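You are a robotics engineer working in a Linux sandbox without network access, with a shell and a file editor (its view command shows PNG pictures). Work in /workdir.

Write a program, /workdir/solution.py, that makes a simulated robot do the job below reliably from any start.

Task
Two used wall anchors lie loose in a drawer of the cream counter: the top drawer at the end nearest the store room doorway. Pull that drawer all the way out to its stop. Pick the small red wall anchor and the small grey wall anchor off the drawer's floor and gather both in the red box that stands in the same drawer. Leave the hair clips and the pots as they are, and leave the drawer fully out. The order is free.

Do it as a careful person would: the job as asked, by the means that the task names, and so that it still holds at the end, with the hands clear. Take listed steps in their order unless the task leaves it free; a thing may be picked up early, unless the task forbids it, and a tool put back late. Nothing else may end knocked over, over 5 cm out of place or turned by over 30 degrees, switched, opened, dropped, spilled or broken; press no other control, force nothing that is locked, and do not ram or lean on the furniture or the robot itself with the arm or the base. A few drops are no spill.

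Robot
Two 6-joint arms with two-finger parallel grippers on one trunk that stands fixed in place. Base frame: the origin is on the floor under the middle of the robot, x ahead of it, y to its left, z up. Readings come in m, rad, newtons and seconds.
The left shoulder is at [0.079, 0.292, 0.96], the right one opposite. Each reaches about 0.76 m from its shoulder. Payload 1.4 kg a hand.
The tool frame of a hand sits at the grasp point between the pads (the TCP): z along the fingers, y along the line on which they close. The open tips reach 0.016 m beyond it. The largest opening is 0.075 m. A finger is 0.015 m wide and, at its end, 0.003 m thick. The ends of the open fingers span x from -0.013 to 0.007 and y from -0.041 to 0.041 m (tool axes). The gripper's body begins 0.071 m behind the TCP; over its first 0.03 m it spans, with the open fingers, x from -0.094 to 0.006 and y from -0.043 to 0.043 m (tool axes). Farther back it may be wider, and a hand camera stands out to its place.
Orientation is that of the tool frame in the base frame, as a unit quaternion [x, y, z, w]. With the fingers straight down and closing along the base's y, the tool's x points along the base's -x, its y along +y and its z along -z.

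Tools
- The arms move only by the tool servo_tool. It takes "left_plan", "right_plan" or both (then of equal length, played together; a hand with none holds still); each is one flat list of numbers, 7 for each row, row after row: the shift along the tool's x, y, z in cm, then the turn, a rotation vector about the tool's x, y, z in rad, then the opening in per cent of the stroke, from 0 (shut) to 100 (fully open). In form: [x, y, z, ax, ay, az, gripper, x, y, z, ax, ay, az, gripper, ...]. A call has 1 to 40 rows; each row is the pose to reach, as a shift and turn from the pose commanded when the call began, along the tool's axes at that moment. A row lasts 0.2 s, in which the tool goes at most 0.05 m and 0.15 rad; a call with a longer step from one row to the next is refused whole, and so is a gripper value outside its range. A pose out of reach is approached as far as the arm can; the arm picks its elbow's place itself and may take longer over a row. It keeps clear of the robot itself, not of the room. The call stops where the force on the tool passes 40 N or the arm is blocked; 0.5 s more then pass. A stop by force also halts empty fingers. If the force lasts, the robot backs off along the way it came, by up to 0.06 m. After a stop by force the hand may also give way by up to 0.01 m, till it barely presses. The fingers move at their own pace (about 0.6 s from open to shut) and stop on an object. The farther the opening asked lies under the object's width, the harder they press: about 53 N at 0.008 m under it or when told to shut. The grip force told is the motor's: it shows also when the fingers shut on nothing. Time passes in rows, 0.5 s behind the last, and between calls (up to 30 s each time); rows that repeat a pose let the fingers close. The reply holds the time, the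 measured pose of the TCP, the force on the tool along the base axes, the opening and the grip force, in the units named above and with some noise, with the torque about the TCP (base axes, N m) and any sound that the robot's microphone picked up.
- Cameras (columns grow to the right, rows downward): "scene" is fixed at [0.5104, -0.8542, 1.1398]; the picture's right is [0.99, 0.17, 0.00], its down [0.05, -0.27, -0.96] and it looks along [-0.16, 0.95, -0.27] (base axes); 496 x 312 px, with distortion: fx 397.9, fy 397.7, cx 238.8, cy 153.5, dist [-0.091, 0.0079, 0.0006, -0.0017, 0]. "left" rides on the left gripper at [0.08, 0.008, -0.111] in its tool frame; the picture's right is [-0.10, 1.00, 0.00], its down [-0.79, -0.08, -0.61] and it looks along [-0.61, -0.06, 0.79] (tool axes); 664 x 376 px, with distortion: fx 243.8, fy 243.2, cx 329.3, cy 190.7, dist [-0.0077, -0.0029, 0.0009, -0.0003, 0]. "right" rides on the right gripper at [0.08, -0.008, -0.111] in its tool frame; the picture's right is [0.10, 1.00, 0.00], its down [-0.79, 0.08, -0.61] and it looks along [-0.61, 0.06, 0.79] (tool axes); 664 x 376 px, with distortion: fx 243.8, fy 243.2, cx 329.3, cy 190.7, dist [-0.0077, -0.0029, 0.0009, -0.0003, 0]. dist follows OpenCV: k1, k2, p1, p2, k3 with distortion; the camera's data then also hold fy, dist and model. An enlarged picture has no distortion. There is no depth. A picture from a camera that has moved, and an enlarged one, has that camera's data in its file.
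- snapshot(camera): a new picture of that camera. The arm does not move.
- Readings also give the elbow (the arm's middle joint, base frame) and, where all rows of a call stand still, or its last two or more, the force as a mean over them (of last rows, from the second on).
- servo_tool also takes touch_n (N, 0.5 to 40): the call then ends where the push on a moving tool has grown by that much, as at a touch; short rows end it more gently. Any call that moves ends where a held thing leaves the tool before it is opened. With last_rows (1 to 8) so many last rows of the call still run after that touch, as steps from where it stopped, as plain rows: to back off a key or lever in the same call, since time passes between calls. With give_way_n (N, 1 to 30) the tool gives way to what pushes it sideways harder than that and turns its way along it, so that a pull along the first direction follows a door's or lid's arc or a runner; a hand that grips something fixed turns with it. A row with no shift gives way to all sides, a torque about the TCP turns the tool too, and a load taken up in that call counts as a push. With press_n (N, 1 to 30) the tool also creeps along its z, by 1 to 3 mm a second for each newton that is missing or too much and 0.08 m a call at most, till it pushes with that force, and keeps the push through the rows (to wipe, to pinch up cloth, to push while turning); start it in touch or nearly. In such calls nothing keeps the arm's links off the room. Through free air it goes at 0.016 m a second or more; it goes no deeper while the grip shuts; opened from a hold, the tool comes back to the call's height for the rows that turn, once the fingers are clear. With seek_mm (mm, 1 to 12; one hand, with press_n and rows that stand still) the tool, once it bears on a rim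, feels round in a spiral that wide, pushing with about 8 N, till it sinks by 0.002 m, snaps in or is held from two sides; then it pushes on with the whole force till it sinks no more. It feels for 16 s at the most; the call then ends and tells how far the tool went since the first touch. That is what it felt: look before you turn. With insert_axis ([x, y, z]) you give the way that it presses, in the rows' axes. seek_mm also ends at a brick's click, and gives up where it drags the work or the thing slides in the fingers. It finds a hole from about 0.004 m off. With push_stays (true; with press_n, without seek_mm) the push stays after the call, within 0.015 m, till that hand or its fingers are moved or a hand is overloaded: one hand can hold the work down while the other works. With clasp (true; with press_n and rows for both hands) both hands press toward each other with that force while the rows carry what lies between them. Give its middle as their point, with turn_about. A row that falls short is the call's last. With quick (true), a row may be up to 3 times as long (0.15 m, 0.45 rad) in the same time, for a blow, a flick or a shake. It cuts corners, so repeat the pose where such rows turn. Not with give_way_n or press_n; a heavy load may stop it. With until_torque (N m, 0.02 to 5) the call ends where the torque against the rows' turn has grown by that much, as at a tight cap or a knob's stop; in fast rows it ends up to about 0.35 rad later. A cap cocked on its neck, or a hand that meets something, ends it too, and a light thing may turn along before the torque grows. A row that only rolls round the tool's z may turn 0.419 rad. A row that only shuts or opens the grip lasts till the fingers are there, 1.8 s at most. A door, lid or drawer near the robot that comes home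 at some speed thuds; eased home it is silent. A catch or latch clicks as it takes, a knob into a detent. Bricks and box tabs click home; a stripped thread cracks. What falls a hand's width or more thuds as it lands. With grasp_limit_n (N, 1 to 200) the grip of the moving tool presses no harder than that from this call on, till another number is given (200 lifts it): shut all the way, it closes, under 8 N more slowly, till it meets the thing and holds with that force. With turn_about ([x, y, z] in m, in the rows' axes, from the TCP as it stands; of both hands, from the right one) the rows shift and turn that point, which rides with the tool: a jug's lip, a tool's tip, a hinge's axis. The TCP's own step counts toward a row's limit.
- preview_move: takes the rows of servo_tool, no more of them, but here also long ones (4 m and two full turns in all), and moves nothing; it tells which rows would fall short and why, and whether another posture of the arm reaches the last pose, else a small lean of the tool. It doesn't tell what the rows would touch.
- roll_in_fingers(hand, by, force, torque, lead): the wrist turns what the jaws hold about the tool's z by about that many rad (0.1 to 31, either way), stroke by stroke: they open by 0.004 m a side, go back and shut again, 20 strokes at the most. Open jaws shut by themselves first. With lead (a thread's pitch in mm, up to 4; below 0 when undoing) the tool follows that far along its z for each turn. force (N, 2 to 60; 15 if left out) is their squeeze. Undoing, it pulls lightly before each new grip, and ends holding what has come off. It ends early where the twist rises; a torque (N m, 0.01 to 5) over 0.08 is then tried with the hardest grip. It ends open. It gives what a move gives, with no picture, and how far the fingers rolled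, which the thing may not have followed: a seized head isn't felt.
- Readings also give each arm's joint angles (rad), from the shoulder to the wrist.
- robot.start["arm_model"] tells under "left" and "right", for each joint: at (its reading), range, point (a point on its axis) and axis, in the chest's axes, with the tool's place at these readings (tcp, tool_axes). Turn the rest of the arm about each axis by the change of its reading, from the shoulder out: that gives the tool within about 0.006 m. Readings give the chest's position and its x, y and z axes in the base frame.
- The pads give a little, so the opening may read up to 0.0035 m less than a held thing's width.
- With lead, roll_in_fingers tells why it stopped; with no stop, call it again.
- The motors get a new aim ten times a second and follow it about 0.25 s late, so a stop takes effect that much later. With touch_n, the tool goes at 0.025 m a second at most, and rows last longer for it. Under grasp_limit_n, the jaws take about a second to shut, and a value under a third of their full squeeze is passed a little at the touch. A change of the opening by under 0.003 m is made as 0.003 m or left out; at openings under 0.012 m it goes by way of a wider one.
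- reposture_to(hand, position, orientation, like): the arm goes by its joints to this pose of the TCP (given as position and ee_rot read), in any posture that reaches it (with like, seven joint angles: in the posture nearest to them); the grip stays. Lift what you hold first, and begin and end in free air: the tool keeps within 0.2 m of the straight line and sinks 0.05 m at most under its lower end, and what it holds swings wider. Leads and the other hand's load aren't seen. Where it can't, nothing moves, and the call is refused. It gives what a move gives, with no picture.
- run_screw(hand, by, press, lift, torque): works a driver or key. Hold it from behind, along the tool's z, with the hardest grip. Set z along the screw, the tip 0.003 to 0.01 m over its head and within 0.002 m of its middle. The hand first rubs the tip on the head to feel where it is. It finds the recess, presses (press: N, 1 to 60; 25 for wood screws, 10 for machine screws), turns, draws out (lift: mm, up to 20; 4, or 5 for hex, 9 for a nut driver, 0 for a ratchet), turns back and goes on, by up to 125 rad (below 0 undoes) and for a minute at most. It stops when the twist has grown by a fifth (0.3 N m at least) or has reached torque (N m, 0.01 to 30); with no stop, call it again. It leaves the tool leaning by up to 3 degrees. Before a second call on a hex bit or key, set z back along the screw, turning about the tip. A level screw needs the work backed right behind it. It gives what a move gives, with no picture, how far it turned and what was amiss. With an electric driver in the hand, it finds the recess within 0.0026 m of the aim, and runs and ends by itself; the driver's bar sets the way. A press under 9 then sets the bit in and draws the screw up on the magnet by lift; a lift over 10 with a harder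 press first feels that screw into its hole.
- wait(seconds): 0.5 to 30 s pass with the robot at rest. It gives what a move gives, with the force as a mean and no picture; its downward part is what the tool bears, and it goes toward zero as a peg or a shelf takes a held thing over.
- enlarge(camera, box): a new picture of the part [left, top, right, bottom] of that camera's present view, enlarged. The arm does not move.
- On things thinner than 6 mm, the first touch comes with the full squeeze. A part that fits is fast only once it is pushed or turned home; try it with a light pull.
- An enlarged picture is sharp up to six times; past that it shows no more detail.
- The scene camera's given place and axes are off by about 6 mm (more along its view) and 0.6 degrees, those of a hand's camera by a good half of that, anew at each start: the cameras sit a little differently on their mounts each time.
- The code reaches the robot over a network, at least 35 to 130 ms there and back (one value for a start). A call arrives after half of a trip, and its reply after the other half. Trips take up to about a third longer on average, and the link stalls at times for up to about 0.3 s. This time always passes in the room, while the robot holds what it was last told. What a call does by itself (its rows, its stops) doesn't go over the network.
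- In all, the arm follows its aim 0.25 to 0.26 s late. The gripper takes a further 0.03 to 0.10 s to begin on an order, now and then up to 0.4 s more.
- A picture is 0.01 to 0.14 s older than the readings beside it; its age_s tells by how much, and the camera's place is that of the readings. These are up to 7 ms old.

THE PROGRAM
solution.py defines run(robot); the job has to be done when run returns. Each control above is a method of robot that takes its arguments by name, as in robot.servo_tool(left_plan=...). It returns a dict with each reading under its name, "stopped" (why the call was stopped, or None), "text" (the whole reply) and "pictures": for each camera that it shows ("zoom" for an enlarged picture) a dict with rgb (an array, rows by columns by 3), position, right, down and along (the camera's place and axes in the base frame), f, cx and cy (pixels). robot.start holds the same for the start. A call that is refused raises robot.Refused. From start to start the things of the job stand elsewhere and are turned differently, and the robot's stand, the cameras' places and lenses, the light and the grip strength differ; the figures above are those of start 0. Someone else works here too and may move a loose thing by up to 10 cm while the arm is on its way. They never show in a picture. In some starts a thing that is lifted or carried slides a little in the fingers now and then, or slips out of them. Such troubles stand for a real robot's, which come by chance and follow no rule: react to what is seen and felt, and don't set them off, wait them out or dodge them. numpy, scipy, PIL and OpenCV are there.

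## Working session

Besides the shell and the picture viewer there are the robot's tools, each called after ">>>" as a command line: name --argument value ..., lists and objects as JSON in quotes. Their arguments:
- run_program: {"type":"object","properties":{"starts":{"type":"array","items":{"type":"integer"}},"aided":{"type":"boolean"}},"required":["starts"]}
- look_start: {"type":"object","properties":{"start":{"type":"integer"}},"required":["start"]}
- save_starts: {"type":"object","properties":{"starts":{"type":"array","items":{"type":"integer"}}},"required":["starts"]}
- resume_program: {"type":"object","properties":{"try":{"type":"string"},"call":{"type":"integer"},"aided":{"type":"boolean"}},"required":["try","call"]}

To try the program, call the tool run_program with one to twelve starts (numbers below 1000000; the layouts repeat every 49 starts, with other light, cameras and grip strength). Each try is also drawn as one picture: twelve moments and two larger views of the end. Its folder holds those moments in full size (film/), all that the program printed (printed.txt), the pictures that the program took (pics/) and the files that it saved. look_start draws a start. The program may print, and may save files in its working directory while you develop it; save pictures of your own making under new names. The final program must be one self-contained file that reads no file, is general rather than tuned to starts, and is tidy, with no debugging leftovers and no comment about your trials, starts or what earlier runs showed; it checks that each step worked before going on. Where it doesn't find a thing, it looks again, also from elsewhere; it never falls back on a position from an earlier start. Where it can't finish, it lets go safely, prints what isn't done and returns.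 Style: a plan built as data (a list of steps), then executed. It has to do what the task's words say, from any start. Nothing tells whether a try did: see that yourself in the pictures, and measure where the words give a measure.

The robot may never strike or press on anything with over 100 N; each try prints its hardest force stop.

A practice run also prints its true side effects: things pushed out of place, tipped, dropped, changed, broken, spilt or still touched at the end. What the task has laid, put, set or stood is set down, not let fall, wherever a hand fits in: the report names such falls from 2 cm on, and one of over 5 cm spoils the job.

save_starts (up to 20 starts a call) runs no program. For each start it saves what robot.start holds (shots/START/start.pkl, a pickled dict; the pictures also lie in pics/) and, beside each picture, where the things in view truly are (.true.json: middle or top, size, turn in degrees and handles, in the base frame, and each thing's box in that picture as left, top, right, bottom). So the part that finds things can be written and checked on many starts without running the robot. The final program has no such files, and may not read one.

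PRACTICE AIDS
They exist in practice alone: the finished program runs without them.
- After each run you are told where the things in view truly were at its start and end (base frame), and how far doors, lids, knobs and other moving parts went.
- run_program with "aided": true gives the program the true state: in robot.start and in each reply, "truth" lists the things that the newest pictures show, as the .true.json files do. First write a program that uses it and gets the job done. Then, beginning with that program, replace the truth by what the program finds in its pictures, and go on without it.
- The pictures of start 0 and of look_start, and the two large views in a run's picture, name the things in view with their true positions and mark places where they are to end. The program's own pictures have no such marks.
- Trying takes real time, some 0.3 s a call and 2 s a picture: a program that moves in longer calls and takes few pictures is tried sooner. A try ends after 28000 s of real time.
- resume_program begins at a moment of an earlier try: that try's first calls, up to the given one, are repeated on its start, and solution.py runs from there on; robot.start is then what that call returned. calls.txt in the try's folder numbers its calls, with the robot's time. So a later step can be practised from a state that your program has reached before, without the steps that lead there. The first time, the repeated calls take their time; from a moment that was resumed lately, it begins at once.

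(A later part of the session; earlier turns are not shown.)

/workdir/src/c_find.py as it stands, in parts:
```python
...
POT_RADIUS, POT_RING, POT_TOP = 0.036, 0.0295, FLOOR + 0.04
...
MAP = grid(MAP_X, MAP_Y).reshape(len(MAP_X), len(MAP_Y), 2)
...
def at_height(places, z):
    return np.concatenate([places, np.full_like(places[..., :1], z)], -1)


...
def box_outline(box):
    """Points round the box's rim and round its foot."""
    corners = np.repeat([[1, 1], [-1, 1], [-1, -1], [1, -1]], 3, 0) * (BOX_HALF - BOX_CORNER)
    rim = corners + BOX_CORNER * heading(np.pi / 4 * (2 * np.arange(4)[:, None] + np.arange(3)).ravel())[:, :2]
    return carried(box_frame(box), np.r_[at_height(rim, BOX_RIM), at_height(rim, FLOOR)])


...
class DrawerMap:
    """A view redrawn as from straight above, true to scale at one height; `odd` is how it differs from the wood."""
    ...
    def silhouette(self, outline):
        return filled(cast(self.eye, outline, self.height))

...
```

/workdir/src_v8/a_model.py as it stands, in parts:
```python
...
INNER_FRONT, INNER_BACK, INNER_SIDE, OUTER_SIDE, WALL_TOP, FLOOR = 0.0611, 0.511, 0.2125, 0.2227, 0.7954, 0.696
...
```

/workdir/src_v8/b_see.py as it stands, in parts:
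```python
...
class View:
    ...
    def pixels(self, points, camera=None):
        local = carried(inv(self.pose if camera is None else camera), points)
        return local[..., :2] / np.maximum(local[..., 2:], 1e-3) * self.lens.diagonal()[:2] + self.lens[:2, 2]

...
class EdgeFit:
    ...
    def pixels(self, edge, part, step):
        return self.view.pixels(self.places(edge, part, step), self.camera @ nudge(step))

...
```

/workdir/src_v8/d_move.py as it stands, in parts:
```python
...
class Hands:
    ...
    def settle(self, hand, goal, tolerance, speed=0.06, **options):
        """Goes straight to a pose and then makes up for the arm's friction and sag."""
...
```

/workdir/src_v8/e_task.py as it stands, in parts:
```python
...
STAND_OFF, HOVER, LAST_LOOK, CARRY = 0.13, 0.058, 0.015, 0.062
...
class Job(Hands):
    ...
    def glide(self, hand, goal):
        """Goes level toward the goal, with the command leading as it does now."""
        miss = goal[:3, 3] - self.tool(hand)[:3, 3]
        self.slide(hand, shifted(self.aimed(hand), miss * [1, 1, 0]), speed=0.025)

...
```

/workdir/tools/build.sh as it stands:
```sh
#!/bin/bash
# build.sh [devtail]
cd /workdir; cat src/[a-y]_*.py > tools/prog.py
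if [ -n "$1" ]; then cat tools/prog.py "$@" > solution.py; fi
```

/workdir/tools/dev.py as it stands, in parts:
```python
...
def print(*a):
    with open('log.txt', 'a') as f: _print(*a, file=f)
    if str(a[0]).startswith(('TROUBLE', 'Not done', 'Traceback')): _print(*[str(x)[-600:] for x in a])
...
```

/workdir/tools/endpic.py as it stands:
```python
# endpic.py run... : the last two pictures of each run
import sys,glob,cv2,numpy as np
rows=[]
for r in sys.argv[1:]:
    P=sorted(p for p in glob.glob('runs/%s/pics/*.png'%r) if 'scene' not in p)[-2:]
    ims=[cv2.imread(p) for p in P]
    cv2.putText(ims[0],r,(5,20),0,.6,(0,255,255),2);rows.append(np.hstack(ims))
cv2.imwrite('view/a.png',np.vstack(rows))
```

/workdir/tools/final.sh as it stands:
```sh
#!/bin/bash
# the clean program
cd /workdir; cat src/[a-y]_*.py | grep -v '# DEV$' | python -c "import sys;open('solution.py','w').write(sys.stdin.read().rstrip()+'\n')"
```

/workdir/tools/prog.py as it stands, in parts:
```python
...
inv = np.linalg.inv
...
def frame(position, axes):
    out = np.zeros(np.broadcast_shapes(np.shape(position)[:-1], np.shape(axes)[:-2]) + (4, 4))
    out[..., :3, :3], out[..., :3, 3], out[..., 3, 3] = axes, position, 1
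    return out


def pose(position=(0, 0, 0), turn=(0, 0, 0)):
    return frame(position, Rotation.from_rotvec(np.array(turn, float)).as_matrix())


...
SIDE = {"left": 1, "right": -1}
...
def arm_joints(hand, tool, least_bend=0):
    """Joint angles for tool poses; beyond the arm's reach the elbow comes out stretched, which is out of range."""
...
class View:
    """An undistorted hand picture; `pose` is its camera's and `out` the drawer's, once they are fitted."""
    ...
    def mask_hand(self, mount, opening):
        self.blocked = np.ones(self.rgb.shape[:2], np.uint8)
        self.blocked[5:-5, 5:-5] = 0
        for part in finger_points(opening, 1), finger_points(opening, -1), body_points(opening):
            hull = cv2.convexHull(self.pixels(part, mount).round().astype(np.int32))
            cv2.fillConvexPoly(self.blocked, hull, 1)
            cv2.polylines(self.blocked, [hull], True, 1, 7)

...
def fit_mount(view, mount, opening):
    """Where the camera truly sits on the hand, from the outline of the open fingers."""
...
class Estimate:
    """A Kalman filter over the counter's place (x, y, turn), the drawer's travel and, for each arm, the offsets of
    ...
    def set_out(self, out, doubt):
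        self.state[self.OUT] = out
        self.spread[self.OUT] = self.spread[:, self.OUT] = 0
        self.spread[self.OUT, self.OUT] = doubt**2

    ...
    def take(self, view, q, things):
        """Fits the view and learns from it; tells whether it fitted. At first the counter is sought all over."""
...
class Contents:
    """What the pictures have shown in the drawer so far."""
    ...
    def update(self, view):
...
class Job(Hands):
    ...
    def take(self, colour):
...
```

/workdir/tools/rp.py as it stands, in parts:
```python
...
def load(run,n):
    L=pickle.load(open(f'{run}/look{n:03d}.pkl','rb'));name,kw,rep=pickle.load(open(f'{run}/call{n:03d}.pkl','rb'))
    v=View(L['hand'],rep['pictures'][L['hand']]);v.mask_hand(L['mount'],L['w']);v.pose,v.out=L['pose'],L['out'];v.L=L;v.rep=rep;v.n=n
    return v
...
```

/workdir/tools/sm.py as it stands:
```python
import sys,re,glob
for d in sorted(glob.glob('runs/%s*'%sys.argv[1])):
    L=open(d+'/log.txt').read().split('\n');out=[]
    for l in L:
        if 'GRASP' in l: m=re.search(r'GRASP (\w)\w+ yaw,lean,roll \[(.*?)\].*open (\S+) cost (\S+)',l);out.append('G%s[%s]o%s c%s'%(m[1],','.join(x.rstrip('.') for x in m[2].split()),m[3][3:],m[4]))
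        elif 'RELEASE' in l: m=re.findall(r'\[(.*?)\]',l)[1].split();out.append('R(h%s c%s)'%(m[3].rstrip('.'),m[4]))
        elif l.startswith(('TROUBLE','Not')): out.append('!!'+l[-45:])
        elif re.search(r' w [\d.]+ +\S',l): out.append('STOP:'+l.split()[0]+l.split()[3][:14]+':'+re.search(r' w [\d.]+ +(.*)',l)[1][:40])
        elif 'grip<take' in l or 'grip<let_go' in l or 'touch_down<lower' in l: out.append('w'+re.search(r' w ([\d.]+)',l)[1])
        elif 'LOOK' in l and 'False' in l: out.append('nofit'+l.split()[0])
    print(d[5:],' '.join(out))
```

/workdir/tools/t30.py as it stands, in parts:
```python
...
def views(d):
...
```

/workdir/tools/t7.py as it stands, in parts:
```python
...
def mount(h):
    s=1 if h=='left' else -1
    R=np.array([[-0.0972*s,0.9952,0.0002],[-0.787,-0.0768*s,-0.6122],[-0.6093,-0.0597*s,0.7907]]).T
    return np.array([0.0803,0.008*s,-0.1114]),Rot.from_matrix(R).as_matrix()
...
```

```bash
cd /workdir && cat > tools/pr.py <<'EOF'
"""pr.py RUN N : replays the pictures of a clean run through the perception; caches the fitted views"""
import sys;sys.path.insert(0,'tools')
from prog import *
import pickle,glob,json,os,time
np.set_printoptions(precision=1,suppress=True,linewidth=220)
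ST=pickle.load(open('shots/0/start.pkl','rb'))
TM={h:inv(frame(ST[h+'_position'],Rotation.from_quat(ST[h+'_ee_rot']).as_matrix()))@View(h,ST['pictures'][h]).told for h in SIDE}
def pic(f):
    p=json.load(open(f[:-4]+'.json'));p['rgb']=cv2.imread(f)[...,::-1].copy();return p
def fitted(run,N,outs=(0,0,0,.31,.31,.39)):
    cache=f'runs/{run}/fitted.pkl'
    L=pickle.load(open(cache,'rb')) if os.path.exists(cache) else []
    F=[f for f in sorted(glob.glob(f'runs/{run}/pics/*.png'),key=lambda f:int(os.path.basename(f).split('_')[0])) if not os.path.basename(f).startswith('000')][:N]
    if len(L)<len(F):
        est=Estimate();L=[]
        for k,f in enumerate(F):
            h=f[:-4].split('_')[-1];v=View(h,pic(f))
            if h not in est.mount: est.mount[h]=fit_mount(v,TM[h],.0751)
            q=arm_joints(h,v.told@inv(TM[h]))
            # the opening: darkest outline
            def score(w):
                v.mask_hand(est.mount[h],w);m=v.blocked[5:-5,5:-5]>0;return np.mean(v.tones[5:-5,5:-5,0][m])
            w=.0751 if k<2 else min((0,.008,.0176,.02,.028,.038),key=score);v.mask_hand(est.mount[h],w)
            if k<len(outs) and (k==0 or outs[k]!=outs[k-1]) and outs[k]>0: est.set_out(outs[k],.02)
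            ok=est.take(v,q,np.zeros((0,2,3)))
            L.append(dict(f=f,hand=h,pose=v.pose,out=v.out,mount=est.mount[h],w=w,ok=ok))
        pickle.dump(L,open(cache,'wb'))
    for l in L[:N]:
        v=View(l['hand'],pic(l['f']));v.mask_hand(l['mount'],l['w']);v.pose,v.out,v.L=l['pose'],l['out'],l
        yield v
if __name__=='__main__':
    c=Contents()
    for v in fitted(sys.argv[1],int(sys.argv[2])):
        if v.out>.15: c.update(v)
        print(os.path.basename(v.L['f']),v.L['ok'],v.L['w'],'out %.0f'%(1000*v.out),'eye',(v.pose[:3,3]+[v.out,0,0])*1000,'' if c.box is None else 'box(%.0f %.0f y%.0f)'%(c.box[0]*1000,c.box[1]*1000,np.degrees(c.box[2])%180),*['%s(%.0f %.0f y%.0f n%d)'%(k,*(a.centre*1000),np.degrees(a.angle)%180,a.sightings) for k,a in c.anchors.items() if a],flush=True)
EOF
tools/build.sh; export OMP_NUM_THREADS=1; timeout 550 python tools/pr.py 030_start7001 22
```

```text
002_left.png True 0.0751 out 0 eye [-382.6   69.9 1088.1] 
003_right.png True 0.0751 out 0 eye [-291.1 -247.4 1051.9] 
009_left.png True 0.028 out -0 eye [-137.6   87.1  925. ] 
021_left.png True 0.028 out 278 eye [-61.   77.1 911.2] 
024_left.png True 0 out 277 eye [   3.6    2.7 1009.9] box(207 -165 y3)
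037_left.png True 0 out 389 eye [ -8.5   0.2 992.4] box(207 -165 y3) red(195 26 y86 n1) grey(441 -152 y150 n1)
040_left.png True 0 out 388 eye [  65.5   64.5 1010.3] box(209 -165 y3) red(196 26 y86 n2) grey(441 -152 y150 n1)
043_left.png True 0.02 out 387 eye [207.5 128.1 938.7] box(209 -166 y2) red(196 25 y86 n3) grey(441 -152 y150 n1)
046_left.png True 0.02 out 388 eye [206.9 125.  870.3] box(209 -166 y2) red(197 23 y86 n4) grey(441 -152 y150 n1)
051_left.png True 0.02 out 387 eye [206.3 123.8 821.4] box(209 -166 y2) red(197 23 y86 n5) grey(441 -152 y150 n1)
054_left.png True 0 out 388 eye [  98.   159.2 1025.2] box(209 -165 y2) red(195 26 y86 n6) grey(441 -152 y150 n1)
057_left.png True 0.02 out 386 eye [204.8 128.9 940.9] box(208 -165 y1) red(195 25 y86 n7) grey(441 -152 y150 n1)
059_left.png True 0.02 out 387 eye [206.4 126.2 871.6] box(208 -165 y1) red(197 23 y86 n8) grey(441 -152 y150 n1)
064_left.png True 0.02 out 387 eye [204.6 124.3 822.8] box(208 -165 y1) red(196 24 y86 n9) grey(441 -152 y150 n1)
067_left.png True 0 out 389 eye [  91.4  -90.9 1032.7] box(209 -165 y3) red(196 26 y87 n10) grey(441 -152 y150 n1)
070_left.png True 0.02 out 388 eye [205.8 125.8 933.6] box(210 -165 y2) red(196 25 y86 n11) grey(441 -152 y150 n1)
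072_left.png True 0.02 out 388 eye [207.9 125.2 871.2] box(210 -165 y2) red(197 25 y86 n12) grey(441 -152 y150 n1)
077_left.png True 0.02 out 388 eye [205.  125.4 821. ] box(210 -165 y2) red(196 24 y86 n13) grey(441 -152 y150 n1)
080_left.png True 0 out 389 eye [ 192.5  186.2 1020.7] box(208 -164 y0) red(195 27 y86 n14) grey(441 -152 y150 n1)
082_left.png True 0.02 out 388 eye [204.9 130.2 935.2] box(210 -165 y1) red(196 26 y87 n15) grey(441 -152 y150 n1)
085_left.png True 0.02 out 388 eye [206.9 126.6 871.4] box(210 -165 y1) red(197 24 y86 n16) grey(441 -152 y150 n1)
089_left.png True 0.02 out 388 eye [206.2 124.5 823. ] box(210 -165 y1) red(196 25 y86 n17) grey(441 -152 y150 n1)
```

```bash
cd /workdir && cat > tools/t48.py <<'EOF'
import sys;sys.path.insert(0,'tools')
from pr import *
c=Contents();tiles=[]
for v in fitted('030_start7001',22):
    if v.L['w']==.02: v.mask_hand(v.L['mount'],.028)
    if v.out<.15: continue
    t=DrawerMap(v,POT_TOP);box=np.array([.209,-.165,np.radians(3)])
    sh=t.silhouette(box_outline(box))&t.seen;mo=t.silhouette(box_outline(box)[:12])&t.seen
    c.update(v)
    print(os.path.basename(v.L['f']),'shown',sh.sum(),'red %.2f'%t.red[sh].mean() if sh.any() else '','mouth',mo.sum(),'%.2f'%t.red[mo].mean() if mo.any() else '', 'bare %.2f'%t.bare[sh].mean() if sh.any() else '',c.box is not None)
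    if os.path.basename(v.L['f'])[:3] in('043','046','051','064'):
        px=v.pixels(at_height(MAP-[v.out,0],POT_TOP)).astype(np.float32);m=cv2.remap(v.rgb,px[...,0],px[...,1],cv2.INTER_LINEAR);m[~t.seen]//=3
        m[cv2.morphologyEx(t.silhouette(box_outline(box)).astype(np.uint8),cv2.MORPH_GRADIENT,np.ones((2,2)))>0]=(0,255,0)
        tiles.append(cv2.resize(m[100:300,:280][::-1,::-1],None,fx=2,fy=2))
cv2.imwrite('view/a.png',np.vstack([np.hstack(tiles[:2]),np.hstack(tiles[2:])])[...,::-1])
EOF
export OMP_NUM_THREADS=1; timeout 550 python tools/t48.py
```

```text
021_left.png shown 2879 red 0.54 mouth 2695 0.56 bare 0.00 False
024_left.png shown 11565 red 0.89 mouth 8328 0.98 bare 0.03 True
037_left.png shown 11859 red 0.88 mouth 8340 0.98 bare 0.03 True
040_left.png shown 11683 red 0.86 mouth 8325 0.99 bare 0.03 True
043_left.png shown 6172 red 0.82 mouth 3963 0.97 bare 0.03 True
046_left.png shown 6060 red 0.78 mouth 3482 0.96 bare 0.07 True
051_left.png shown 1654 red 0.43 mouth 0  bare 0.16 False
054_left.png shown 12401 red 0.84 mouth 8316 0.99 bare 0.05 True
057_left.png shown 6357 red 0.82 mouth 4144 0.99 bare 0.03 True
059_left.png shown 6389 red 0.79 mouth 3799 0.98 bare 0.08 True
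064_left.png shown 1729 red 0.39 mouth 0  bare 0.17 False
067_left.png shown 9376 red 0.93 mouth 8311 1.00 bare 0.04 True
070_left.png shown 5772 red 0.81 mouth 3685 0.95 bare 0.03 True
072_left.png shown 6356 red 0.78 mouth 3778 0.96 bare 0.08 True
077_left.png shown 1574 red 0.41 mouth 0  bare 0.17 False
080_left.png shown 12393 red 0.84 mouth 8315 0.99 bare 0.06 True
082_left.png shown 5544 red 0.81 mouth 3551 0.96 bare 0.03 True
085_left.png shown 6327 red 0.79 mouth 3732 0.96 bare 0.08 True
089_left.png shown 1681 red 0.40 mouth 0  bare 0.16 False
```

View /workdir/view/a.png

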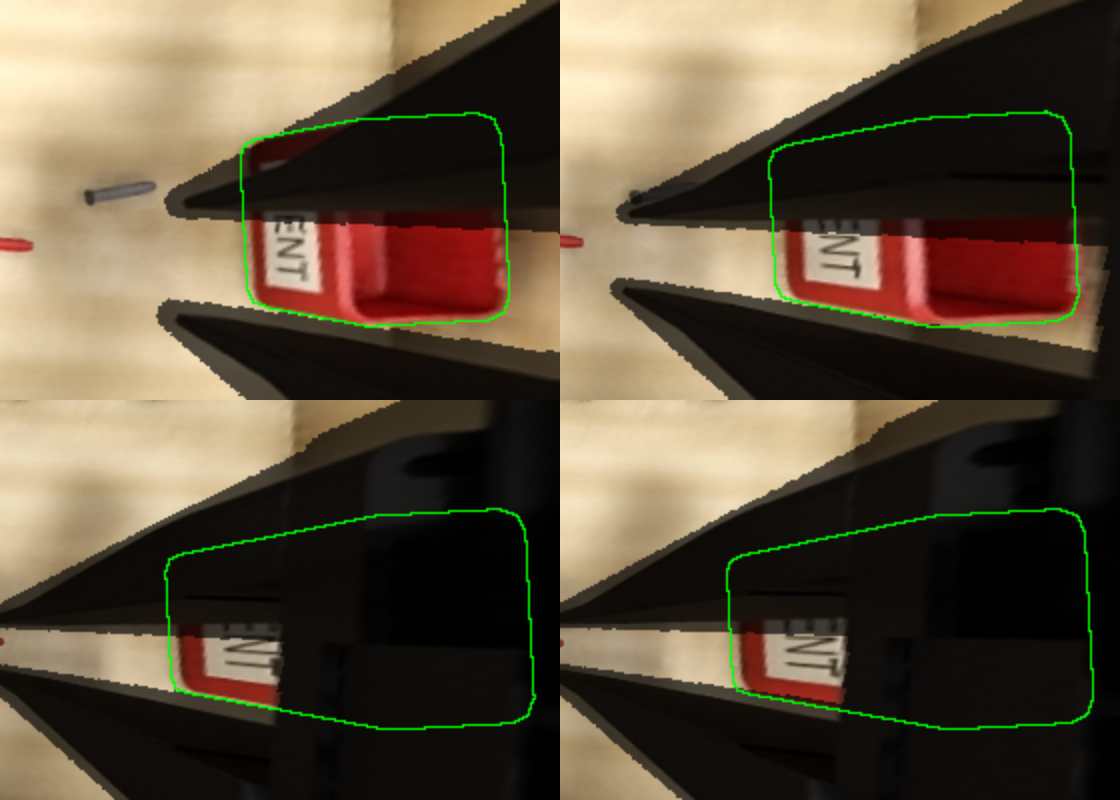

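```bash
cd /workdir && cat tools/t30.py | head -40; cat tools/t32.py
```

```text
# patch statistics on logged poses, with the logged box and pots
import sys;sys.path.insert(0,'tools')
from prog import *
import pickle,re,glob,os
def views(d):
    for l in open(d+'/log.txt'):
        if ' LOOK ' not in l or ' True ' not in l: continue
        n=int(l.split()[0][1:]);k=pickle.load(open(f'{d}/look{n:03d}.pkl','rb'))
        if k['out']<0.15 or k['pose'][2,3]<BOX_RIM+0.02: continue
        name,kw,rep=pickle.load(open(f'{d}/call{n:03d}.pkl','rb'))
        if name!='snapshot': continue
        v=View(k['hand'],rep['pictures'][k['hand']]);v.pose,v.out=k['pose'],k['out'];v.mask_hand(k['mount'],k['w'])
        m=re.search(r'box\((-?\d+) (-?\d+) y(\d+)',l);box=None if not m else np.array([int(m[1])/1e3,int(m[2])/1e3,np.radians(int(m[3]))])
        pots=list(np.array(re.search(r'pots \[(.*?)\]',l)[1].split(),float).reshape(-1,2)/1e3)
        yield n,v,box,pots,l
def truth(d):
    st=int(re.search(r'start(\d+)',d)[1])%49;S=[]
    for e in glob.glob('runs/01[4-9]*')+glob.glob('runs/02*'):
        if int(re.search(r'start(\d+)',e)[1])%49==st and os.path.exists(e+'/log.txt'):
            for l in open(e+'/log.txt'):
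                S+=[(int(x)/1e3,int(y)/1e3) for x,y,z in re.findall(r'w\((-?\d+) (-?\d+) (\d+) y',l) if int(z)<=701]
                if 'grip<take' in l: S.append(tuple(np.array(re.search(r'at \[(.*?)\]',l)[1].split(),float)[:2]/1e3))
    return np.array(sorted(set(S)))
if __name__=='__main__':
    out=[];D=sorted(glob.glob('runs/01[4-9]*')+glob.glob('runs/02*'))[int(sys.argv[1])::2]
    for d in D:
        T=truth(d)
        for n,v,box,pots,l in views(d):
            c=Contents();c.box,c.pots=box,pots
            f=DrawerMap(v,LYING);f.debug=[]
            tall=grown(~grown(~f.red,11),12)
            for o in c.outlines(): tall|=grown(f.silhouette(o),2)
            free=f.seen&~tall
            for col in COLOURS: f.patches(col,free)
            for g in f.debug:
                if g[4]<1.5 and wall_gap(g[1])>-0.002 and g[1][0]<f.out+0.08: out.append((d[5:],n,bool(norm(T-g[1]).min()<0.014),g))
    pickle.dump(out,open('view/patches%s.pkl'%sys.argv[1],'wb'))
from t27 import *
CASES=[([.595,.05,0],(.24,-.146,104),(.332,-.202,18)),([.595,.05,0],(.24,-.146,104),(.332,-.208,0)),([.645,.1,0],(.212,-.1,0),(.272,-.197,175)),([.595,.05,0],(.123,-.128,105),(.267,-.197,5)),([.595,.05,0],(.156,-.077,29),(.215,-.2,175)),([.595,.05,0],(.187,-.076,180),(.211,-.188,166))]
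for st,b,a in CASES:
    j=setup(st,b,a);an=j.contents.anchors['grey']
    g=j.plan_grasp(an,'grey')
    if g and g.sweep is not None:
        print('     drag',g.sweep*1000,'tip',(carried(g.pose,finger_tips(0))[:,:3]+[.39,0,0]).ravel()*1000)
        j.tried=[];g=j.plan_grasp(an._replace(centre=an.centre+g.sweep[:2]),'grey')
```

```bash
cd /workdir && cat > tools/t49.py <<'EOF'
import sys;sys.path.insert(0,'tools')
from t30 import *
out=[];D=sorted(glob.glob('runs/01[4-9]*')+glob.glob('runs/02[0-49]*'))[int(sys.argv[1])::2]
for d in D:
    if not os.path.exists(d+'/log.txt'): continue
    last=None
    for n,v,box,pots,l in views(d):
        b=box if box is not None else last;last=b
        if b is None or v.pose[2,3]<WALL_TOP: continue
        t=DrawerMap(v,POT_TOP);o=box_outline(b);sh=t.silhouette(o)&t.seen;mo=t.silhouette(o[:12])&t.seen
        out.append((d[5:],n,box is None,sh.sum(),t.red[sh].mean() if sh.any() else 1,mo.sum(),t.red[mo].mean() if mo.any() else 1))
pickle.dump(out,open('view/mouth%s.pkl'%sys.argv[1],'wb'))
EOF
export OMP_NUM_THREADS=1; (timeout 560 python tools/t49.py 0 & timeout 560 python tools/t49.py 1; wait); python - <<'EOF'
import pickle,numpy as np
o=pickle.load(open('/workdir/view/mouth0.pkl','rb'))+pickle.load(open('/workdir/view/mouth1.pkl','rb'))
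print(len(o))
for r in sorted([r for r in o if r[3]>1500],key=lambda r:r[4])[:12]: print('whole',r[:3],r[3],'%.2f'%r[4],r[5],'%.2f'%r[6])
for r in sorted([r for r in o if r[5]>1500],key=lambda r:r[6])[:12]: print('mouth',r[:3],r[3],'%.2f'%r[4],r[5],'%.2f'%r[6])
EOF
```

```text
1967
whole ('020_start4913', 175, True) 2220 0.08 2172 0.08
whole ('024_start111', 37, True) 1681 0.41 178 0.40
whole ('022_start13', 37, True) 1531 0.43 93 0.57
whole ('024_start111', 57, True) 2212 0.48 445 0.48
whole ('020_start5011', 38, True) 1790 0.49 281 0.67
whole ('022_start13', 47, True) 2024 0.50 293 0.72
whole ('020_start5011', 49, True) 2216 0.53 412 0.61
whole ('024_start111', 47, True) 2547 0.53 822 0.68
whole ('015_start16', 63, True) 2049 0.54 832 0.67
whole ('020_start4962', 36, True) 1866 0.54 361 0.81
whole ('024_start209', 37, True) 1816 0.55 289 0.92
whole ('020_start4907', 62, False) 5715 0.55 5714 0.55
mouth ('020_start4913', 175, True) 2220 0.08 2172 0.08
mouth ('020_start4907', 62, False) 5715 0.55 5714 0.55
mouth ('023_start99', 82, False) 5470 0.57 5245 0.56
mouth ('020_start4913', 160, False) 3826 0.56 3718 0.57
mouth ('024_start160', 89, False) 4458 0.63 4458 0.63
mouth ('023_start87', 63, False) 3508 0.63 3508 0.63
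mouth ('023_start99', 95, False) 5405 0.66 4997 0.66
mouth ('023_start87', 80, False) 5420 0.66 5420 0.66
mouth ('020_start4916', 61, False) 4358 0.67 4321 0.66
mouth ('021_start13', 83, False) 8166 0.67 8074 0.67
mouth ('023_start99', 78, False) 4607 0.65 4434 0.67
mouth ('023_start87', 67, False) 1921 0.69 1866 0.68
```

```bash
cd /workdir && python - <<'EOF'
import sys;sys.path.insert(0,'tools'); from ed import sub
sub('c', '''        else the known box, unless it is seen to be gone."""
        if known is not None:
            shown = self.silhouette(box_outline(known)) & self.seen
            known = None if shown.sum() > 1500 and self.red[shown].mean() < 0.55 else known''',
'''        else the known box, unless its mouth is seen to be gone. Its sides tell little, as one bears a white label."""
        if known is not None:
            shown = self.silhouette(box_outline(known)[:12]) & self.seen
            known = None if shown.sum() > 1500 and self.red[shown].mean() < 0.4 else known''')
sub('e', '''            if height == LAST_LOOK:
                self.settle(''', '''            if height == LAST_LOOK:
                self.tried.append(grasp)
                self.settle(''')
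sub('e', '''        self.tried.append(grasp)
        self.glide(hand, behind)''', '''        self.glide(hand, behind)''')
sub('e', '''        hand, contents = grasp.hand, self.contents
        self.tried.append(grasp)
''', '''        hand, contents = grasp.hand, self.contents
''')
EOF
tools/build.sh; grep -n "tried" src/e_task.py; export OMP_NUM_THREADS=1; (timeout 550 python tools/t48.py | cut -c1-100 | tail -8 & timeout 550 python tools/pr.py 030_start7002 40 > view/o.txt; wait); cat view/o.txt
```

```text
39:        self.grasp, self.tried, self.viewpoints, self.stop = None, [], [], np.inf
250:        swept = sum(tried.sweep is not None for tried in self.tried)
257:        """The best way to pinch the anchor or to sweep it clear, if any; ways that were tried count for less."""
265:                for tried in self.tried:
266:                    cost += 0.6 * (tried.hand == hand) * np.exp(-(norm(between(tried.pose, poses)[:, 3:]) / 0.4) ** 2)
302:                self.tried.append(grasp)
465:        self.tried.clear()
067_left.png shown 9376 red 0.93 mouth 8311 1.00 bare 0.04 True
070_left.png shown 5772 red 0.81 mouth 3685 0.95 bare 0.03 True
072_left.png shown 6356 red 0.78 mouth 3778 0.96 bare 0.08 True
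077_left.png shown 1574 red 0.41 mouth 0  bare 0.17 True
080_left.png shown 12393 red 0.84 mouth 8315 0.99 bare 0.06 True
082_left.png shown 5544 red 0.81 mouth 3551 0.96 bare 0.03 True
085_left.png shown 6327 red 0.79 mouth 3732 0.96 bare 0.08 True
089_left.png shown 1681 red 0.40 mouth 0  bare 0.16 True
002_left.png True 0.0751 out -0 eye [-430.1   92.6 1077.7] 
003_right.png True 0.0751 out 0 eye [-414.6 -210.7 1136. ] 
009_left.png True 0.028 out -1 eye [-146.9   80.9  923.1] 
023_left.png True 0.028 out 304 eye [-57.2  79.4 909.1] 
026_left.png True 0 out 306 eye [   6.7   63.  1011.3] box(157 -89 y107) red(304 -92 y111 n1)
039_left.png True 0 out 389 eye [ -8.6  68.2 992.4] box(157 -89 y108) red(304 -92 y111 n2)
045_right.png True 0.02 out 390 eye [ 324.  -190.   918.7] box(159 -90 y107) red(302 -88 y110 n3)
048_right.png True 0.02 out 390 eye [ 330.4 -185.6  875.7] box(159 -89 y107) red(301 -87 y110 n4)
054_right.png False 0.02 out 389 eye [ 327.3 -180.1  832.4] box(157 -89 y107) red(301 -87 y110 n4)
058_right.png True 0.02 out 390 eye [242.5 -24.  919.6] box(155 -88 y107) red(300 -90 y111 n5)
061_right.png True 0.02 out 390 eye [249.6 -24.1 891.1] box(152 -88 y106) red(298 -89 y110 n6)
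066_right.png True 0 out 390 eye [247.7 -26.8 838.1] box(151 -89 y106) red(298 -89 y110 n6)
074_right.png True 0 out 390 eye [114.5   9.9 873.4] box(161 -89 y106)
076_right.png True 0 out 390 eye [112.9   8.7 876.9] box(161 -89 y106)
085_right.png True 0.008 out 390 eye [109.8   6.3 877.3] box(161 -90 y106)
087_right.png True 0 out 391 eye [  70.5  -35.3 1040.6] box(158 -92 y107)
090_right.png True 0 out 391 eye [  58.5 -183.9 1028.9] box(159 -94 y106) grey(339 -163 y86 n1)
093_right.png True 0 out 391 eye [156.1 -91.9 995.2] box(159 -94 y106) grey(339 -162 y86 n2)
096_right.png True 0.02 out 391 eye [ 309.4 -266.1  935.2] box(160 -94 y108) grey(337 -163 y85 n3)
098_right.png True 0.028 out 391 eye [ 308.9 -267.2  872.4] box(157 -93 y106) grey(337 -163 y85 n3)
103_right.png True 0 out 392 eye [ 310.8 -267.3  815.7] box(157 -93 y106) grey(337 -163 y85 n3)
108_left.png True 0 out 391 eye [  77.1  173.7 1015.4] box(158 -89 y105) grey(337 -163 y85 n3)
112_right.png True 0.02 out 391 eye [ 306.8 -264.9  938.3] box(161 -94 y108) grey(337 -163 y85 n4)
114_right.png True 0.028 out 391 eye [ 305.7 -266.8  871.8] box(157 -94 y109) grey(337 -163 y85 n4)
119_right.png True 0 out 391 eye [ 305.3 -266.8  819. ] box(157 -94 y109) grey(337 -163 y85 n4)
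126_right.png True 0 out 391 eye [ 204.4 -187.2  873.1] box(162 -92 y106) grey(337 -163 y85 n4)
134_right.png True 0.0176 out 391 eye [ 207.4 -181.2  878.3] box(163 -92 y106) grey(337 -163 y85 n4)
138_left.png True 0 out 391 eye [ 189.6  200.5 1031.7] box(163 -92 y106)
```

```bash
cd /workdir && tools/build.sh tools/dev.py
```

```text
(no output)
```

>>> run_program --starts '[7001,7002,7008]' --aided true

```text
start 7001: the program ran to its end; ended at 236 s after 76 calls; force stops 0; side effects: none; picture: runs/031_start7001/film.png
truly, at the start (base frame, m): grooming counter far right top drawer middle [0.809, 0.1, 0.729], slid to 0.0 (shut 0.0, open 0.39); hair brush middle [0.71, 0.312, 0.895], turned -88.0 degrees; electric toothbrush middle [0.79, 0.0, 0.988], turned -90.0 degrees
truly, at the end (base frame, m): grooming counter far right top drawer middle [0.42, 0.1, 0.729], slid to 0.3895 (shut 0.0, open 0.39); wall anchor middle [0.406, -0.075, 0.703], turned -179.0 degrees; spent battery box middle [0.416, -0.065, 0.719], turned -177.0 degrees; hair clip middle [0.363, 0.263, 0.699], turned -90.0 degrees
truly, parts that move: grooming counter far right top drawer slides from 0 (shut) to 390 (open) mm: 0 at the start, 0 to 390 on the way, 389.5 at the end; grooming counter far right second drawer slides from 0 (shut) to 390 (open) mm: 0 at the start, 0 to 0 on the way, 0 at the end; pink toothbrush button slides from 0 (shut) to 3 (open) mm: -0 at the start, -0 to -0 on the way, -0 at the end

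start 7002: the program ran to its end; ended at 255 s after 82 calls; force stops 0; side effects: none; picture: runs/031_start7002/film.png
truly, at the start (base frame, m): grooming counter far right top drawer middle [0.859, 0.05, 0.729], slid to 0.0 (shut 0.0, open 0.39)
truly, at the end (base frame, m): grooming counter far right top drawer middle [0.47, 0.05, 0.729], slid to 0.3897 (shut 0.0, open 0.39); wall anchor middle [0.421, -0.052, 0.703], turned -79.0 degrees; spent battery box middle [0.415, -0.041, 0.719], turned 106.0 degrees; wall anchor middle [0.41, -0.049, 0.703], turned -79.0 degrees; hair clip middle [0.345, 0.175, 0.699], turned -90.0 degrees
truly, parts that move: grooming counter far right top drawer slides from 0 (shut) to 390 (open) mm: 0 at the start, 0 to 390 on the way, 389.7 at the end; grooming counter far right second drawer slides from 0 (shut) to 390 (open) mm: 0 at the start, 0 to 0 on the way, 0 at the end; pink toothbrush button slides from 0 (shut) to 3 (open) mm: -0 at the start, -0 to -0 on the way, -0 at the end

start 7008: the program ran to its end; ended at 256 s after 82 calls; force stops 0; side effects: none; picture: runs/031_start7008/film.png
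truly, at the start (base frame, m): grooming counter far right top drawer middle [0.859, 0.1, 0.729], slid to 0.0 (shut 0.0, open 0.39)
truly, at the end (base frame, m): grooming counter far right top drawer middle [0.469, 0.1, 0.729], slid to 0.39 (shut 0.0, open 0.39); wall anchor middle [0.43, -0.004, 0.703], turned -77.0 degrees; spent battery box middle [0.467, 0.0, 0.719], turned 0.0 degrees; wall anchor middle [0.453, 0.0, 0.703], turned -89.0 degrees; hair clip middle [0.398, 0.263, 0.699], turned -90.0 degrees; hair clip middle [0.429, 0.265, 0.699], turned -91.0 degrees; hair clip middle [0.458, 0.265, 0.699], turned -91.0 degrees
truly, parts that move: grooming counter far right top drawer slides from 0 (shut) to 390 (open) mm: 0 at the start, 0 to 390 on the way, 390 at the end; blue toothbrush button slides from 0 (shut) to 3 (open) mm: -0 at the start, -0 to -0 on the way, -0 at the end; grooming counter far right second drawer slides from 0 (shut) to 390 (open) mm: 0 at the start, 0 to 0 on the way, 0 at the end; pink toothbrush button slides from 0 (shut) to 3 (open) mm: -0 at the start, -0 to -0 on the way, -0 at the end
```

```bash
cd /workdir && python tools/sm.py 031 | cut -c1-220; grep -E "LOOK|GRASP|TROUBLE|ASIDE" runs/031_start7002/log.txt | cut -c1-230 | sed -n 5,30p; python tools/endpic.py 031_start7001 031_start7008
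```

```text
031_start7001 Gl[180,10,0]o28 c0.25 w14.9 w7.7 R(h9 c1.4) w7.7 w17.5 Gl[180,10,0]o28 c0.23 w14.9 w7.7 R(h9 c2.) w7.7 w17.5
031_start7002 Gr[0,10,-8]o28 c0.76 w14.4 w7.4 R(h2 c0.7) w6.7 w17.7 Gr[0,15,-12]o28 c1.59 w16.0 w6.8 R(h2 c1.8) w6.8 w17.9
031_start7008 Gl[180,20,0]o28 c0.34 w15.1 w7.6 R(h2 c0.6) w7.6 w17.6 Gl[180,25,-20]o28 c3.81 Gl[180,20,-20]o28 c3.46 w14.4 w6.5 R(h2 c0.7) w6.5 w6.5 w17.6
#19 LOOK l True 304/330 chi3 step [-3.6  0.1  2.3] [-0.1 -0.4  0.4] out 306.8 box(157 -89 y108) red(304 -92 y111 n1) grey(338 -164 y89 n1) pots [] TRUE out 308.8 w(305 -91 700 y110) s(160 -91 719 y106) w(338 -162 700 y85) 3.2s
#28 LOOK l True 322/332 chi1 step [-1.2 -0.2 -1. ] [-0.   0.1 -0. ] out 388.8 box(157 -89 y108) red(304 -92 y111 n2) grey(338 -164 y89 n1) pots [ 405. -110.] TRUE out 390.0 w(305 -91 700 y110) s(160 -91 719 y106) w(338 -161 700 y8
  GRASP right yaw,lean,roll [ 0. 10. -8.] off [0.] open 0.028 cost 0.76  z 715.1 1.5s
#32 LOOK r True 138/178 chi7 step [ 6.8 -0.7 -2.5] [ 0.1 -0.7 -0.8] out 389.5 box(159 -90 y106) red(302 -88 y110 n3) grey(338 -164 y89 n1) pots [ 404.   -4.  403. -105.] TRUE out 390.0 w(305 -91 700 y110) s(160 -91 719 y106) w(338
#34 LOOK r True 96/109 chi4 step [-0.  -2.5 -1.3] [-0.   0.   0.4] out 389.6 box(159 -89 y106) red(301 -87 y110 n4) grey(338 -164 y89 n1) pots [ 403.   -3.  402. -104.] TRUE out 390.0 w(305 -91 700 y110) s(160 -91 719 y106) w(338 
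#41 LOOK r True 30/31 chi0 step [ 0.1 -1.   0.3] [0.1 0.  0.1] out 389.7 box(161 -93 y104) red(301 -87 y110 n4) grey(338 -164 y89 n1) pots [ 402.   -6.  400. -107.] TRUE out 390.0 w(305 -91 700 y110) s(160 -91 719 y106) w(338 -161
#47 LOOK r True 96/126 chi8 step [-6.  -2.3  1.5] [-0.2  0.2  0.2] out 390.1 box(161 -94 y106) grey(338 -164 y89 n1) pots [ 402.   -6.  400. -107.] TRUE out 390.0 w(167 -100 760 y104) s(160 -91 719 y106) w(338 -161 700 y85) 3.3s
#55 LOOK r True 96/128 chi1 step [-0.3 -1.  -0.5] [-0.   0.2 -0.1] out 390.2 box(161 -93 y108) grey(338 -164 y89 n1) pots [ 402.   -6.  400. -107.] TRUE out 390.0 w(163 -102 703 y102) s(160 -91 719 y106) w(338 -161 700 y85) 3.4s
#57 LOOK r True 209/244 chi8 step [-3.3 -1.4  1.4] [ 0.5  0.7 -0.3] out 389.8 box(161 -93 y108) grey(338 -162 y86 n2) pots [ 406. -110.  405.  -10.] TRUE out 390.0 w(163 -102 703 y102) s(160 -91 719 y106) w(338 -161 700 y85) 2.1s
  GRASP right yaw,lean,roll [  0.  15. -12.] off [0.] open 0.028 cost 1.59  z 716.3 1.6s
#59 LOOK r True 198/229 chi3 step [-0.4  4.2 -1.4] [-0.4 -0.6 -0.1] out 389.8 box(160 -95 y108) grey(337 -162 y84 n3) pots [ 405.  -10.  405. -109.] TRUE out 390.0 w(163 -102 703 y102) s(160 -91 719 y106) w(338 -161 700 y85) 2.5s
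#61 LOOK r True 223/228 chi6 step [ 1.7  1.  -2.3] [0.2 0.  0.2] out 390.4 box(157 -93 y108) grey(337 -162 y84 n3) pots [ 405.  -10.  405. -110.] TRUE out 390.0 w(163 -102 703 y102) s(160 -91 719 y106) w(338 -161 700 y85) 3.1s
#65 LOOK r True 116/139 chi5 step [ 0.2 -0.2  0.6] [-0.1 -0.3  0.3] out 390.5 box(157 -93 y108) grey(337 -162 y84 n3) pots [ 405.  -10.  405. -110.] TRUE out 390.0 w(163 -102 703 y102) s(160 -91 719 y106) w(338 -161 700 y85) 2.4s
#71 LOOK r True 102/137 chi3 step [-1.4 -1.6 -0.6] [ 0.2 -0.3 -0.3] out 390.6 box(160 -92 y107) pots [ 405.  -10.  405. -110.] TRUE out 389.8 w(164 -102 703 y102) s(160 -91 719 y106) w(153 -103 763 y110) 1.9s
#78 LOOK r True 108/148 chi5 step [ 0.7 -0.7 -2.2] [ 0.4  0.1 -0.4] out 390.5 box(160 -93 y107) pots [ 405.  -10.  405. -110.] TRUE out 389.7 w(166 -102 703 y101) s(160 -91 719 y106) w(155 -99 703 y101) 2.4s
#81 LOOK l True 262/279 chi1 step [ 1.5 -0.5 -1. ] [ 0.   0.1 -0.2] out 390.4 box(159 -89 y108) pots [ 405.  -10.  405. -110.] TRUE out 389.7 w(166 -102 703 y101) s(160 -91 719 y106) w(155 -99 703 y101) 3.2s
```

View /workdir/view/a.png

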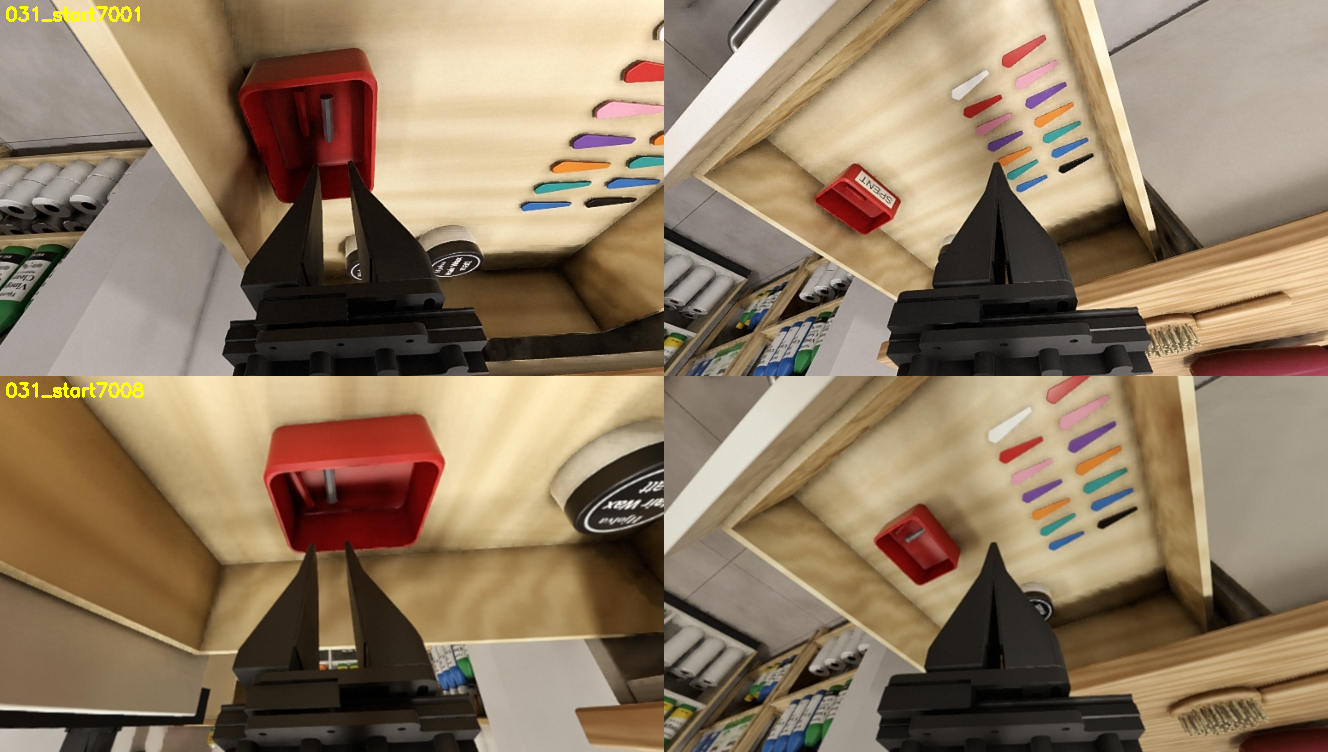

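```bash
cd /workdir && cp -r src src_v9 && tools/final.sh && python -B -c "import solution" && awk 'length>120' solution.py | wc -l && grep -c -E "debug|# DEV" solution.py; md5sum solution.py && cp solution.py final_v2.py
```

```text
0
0
80fc8ab1be96b6afdefcdf82ee09e2d7  solution.py
```

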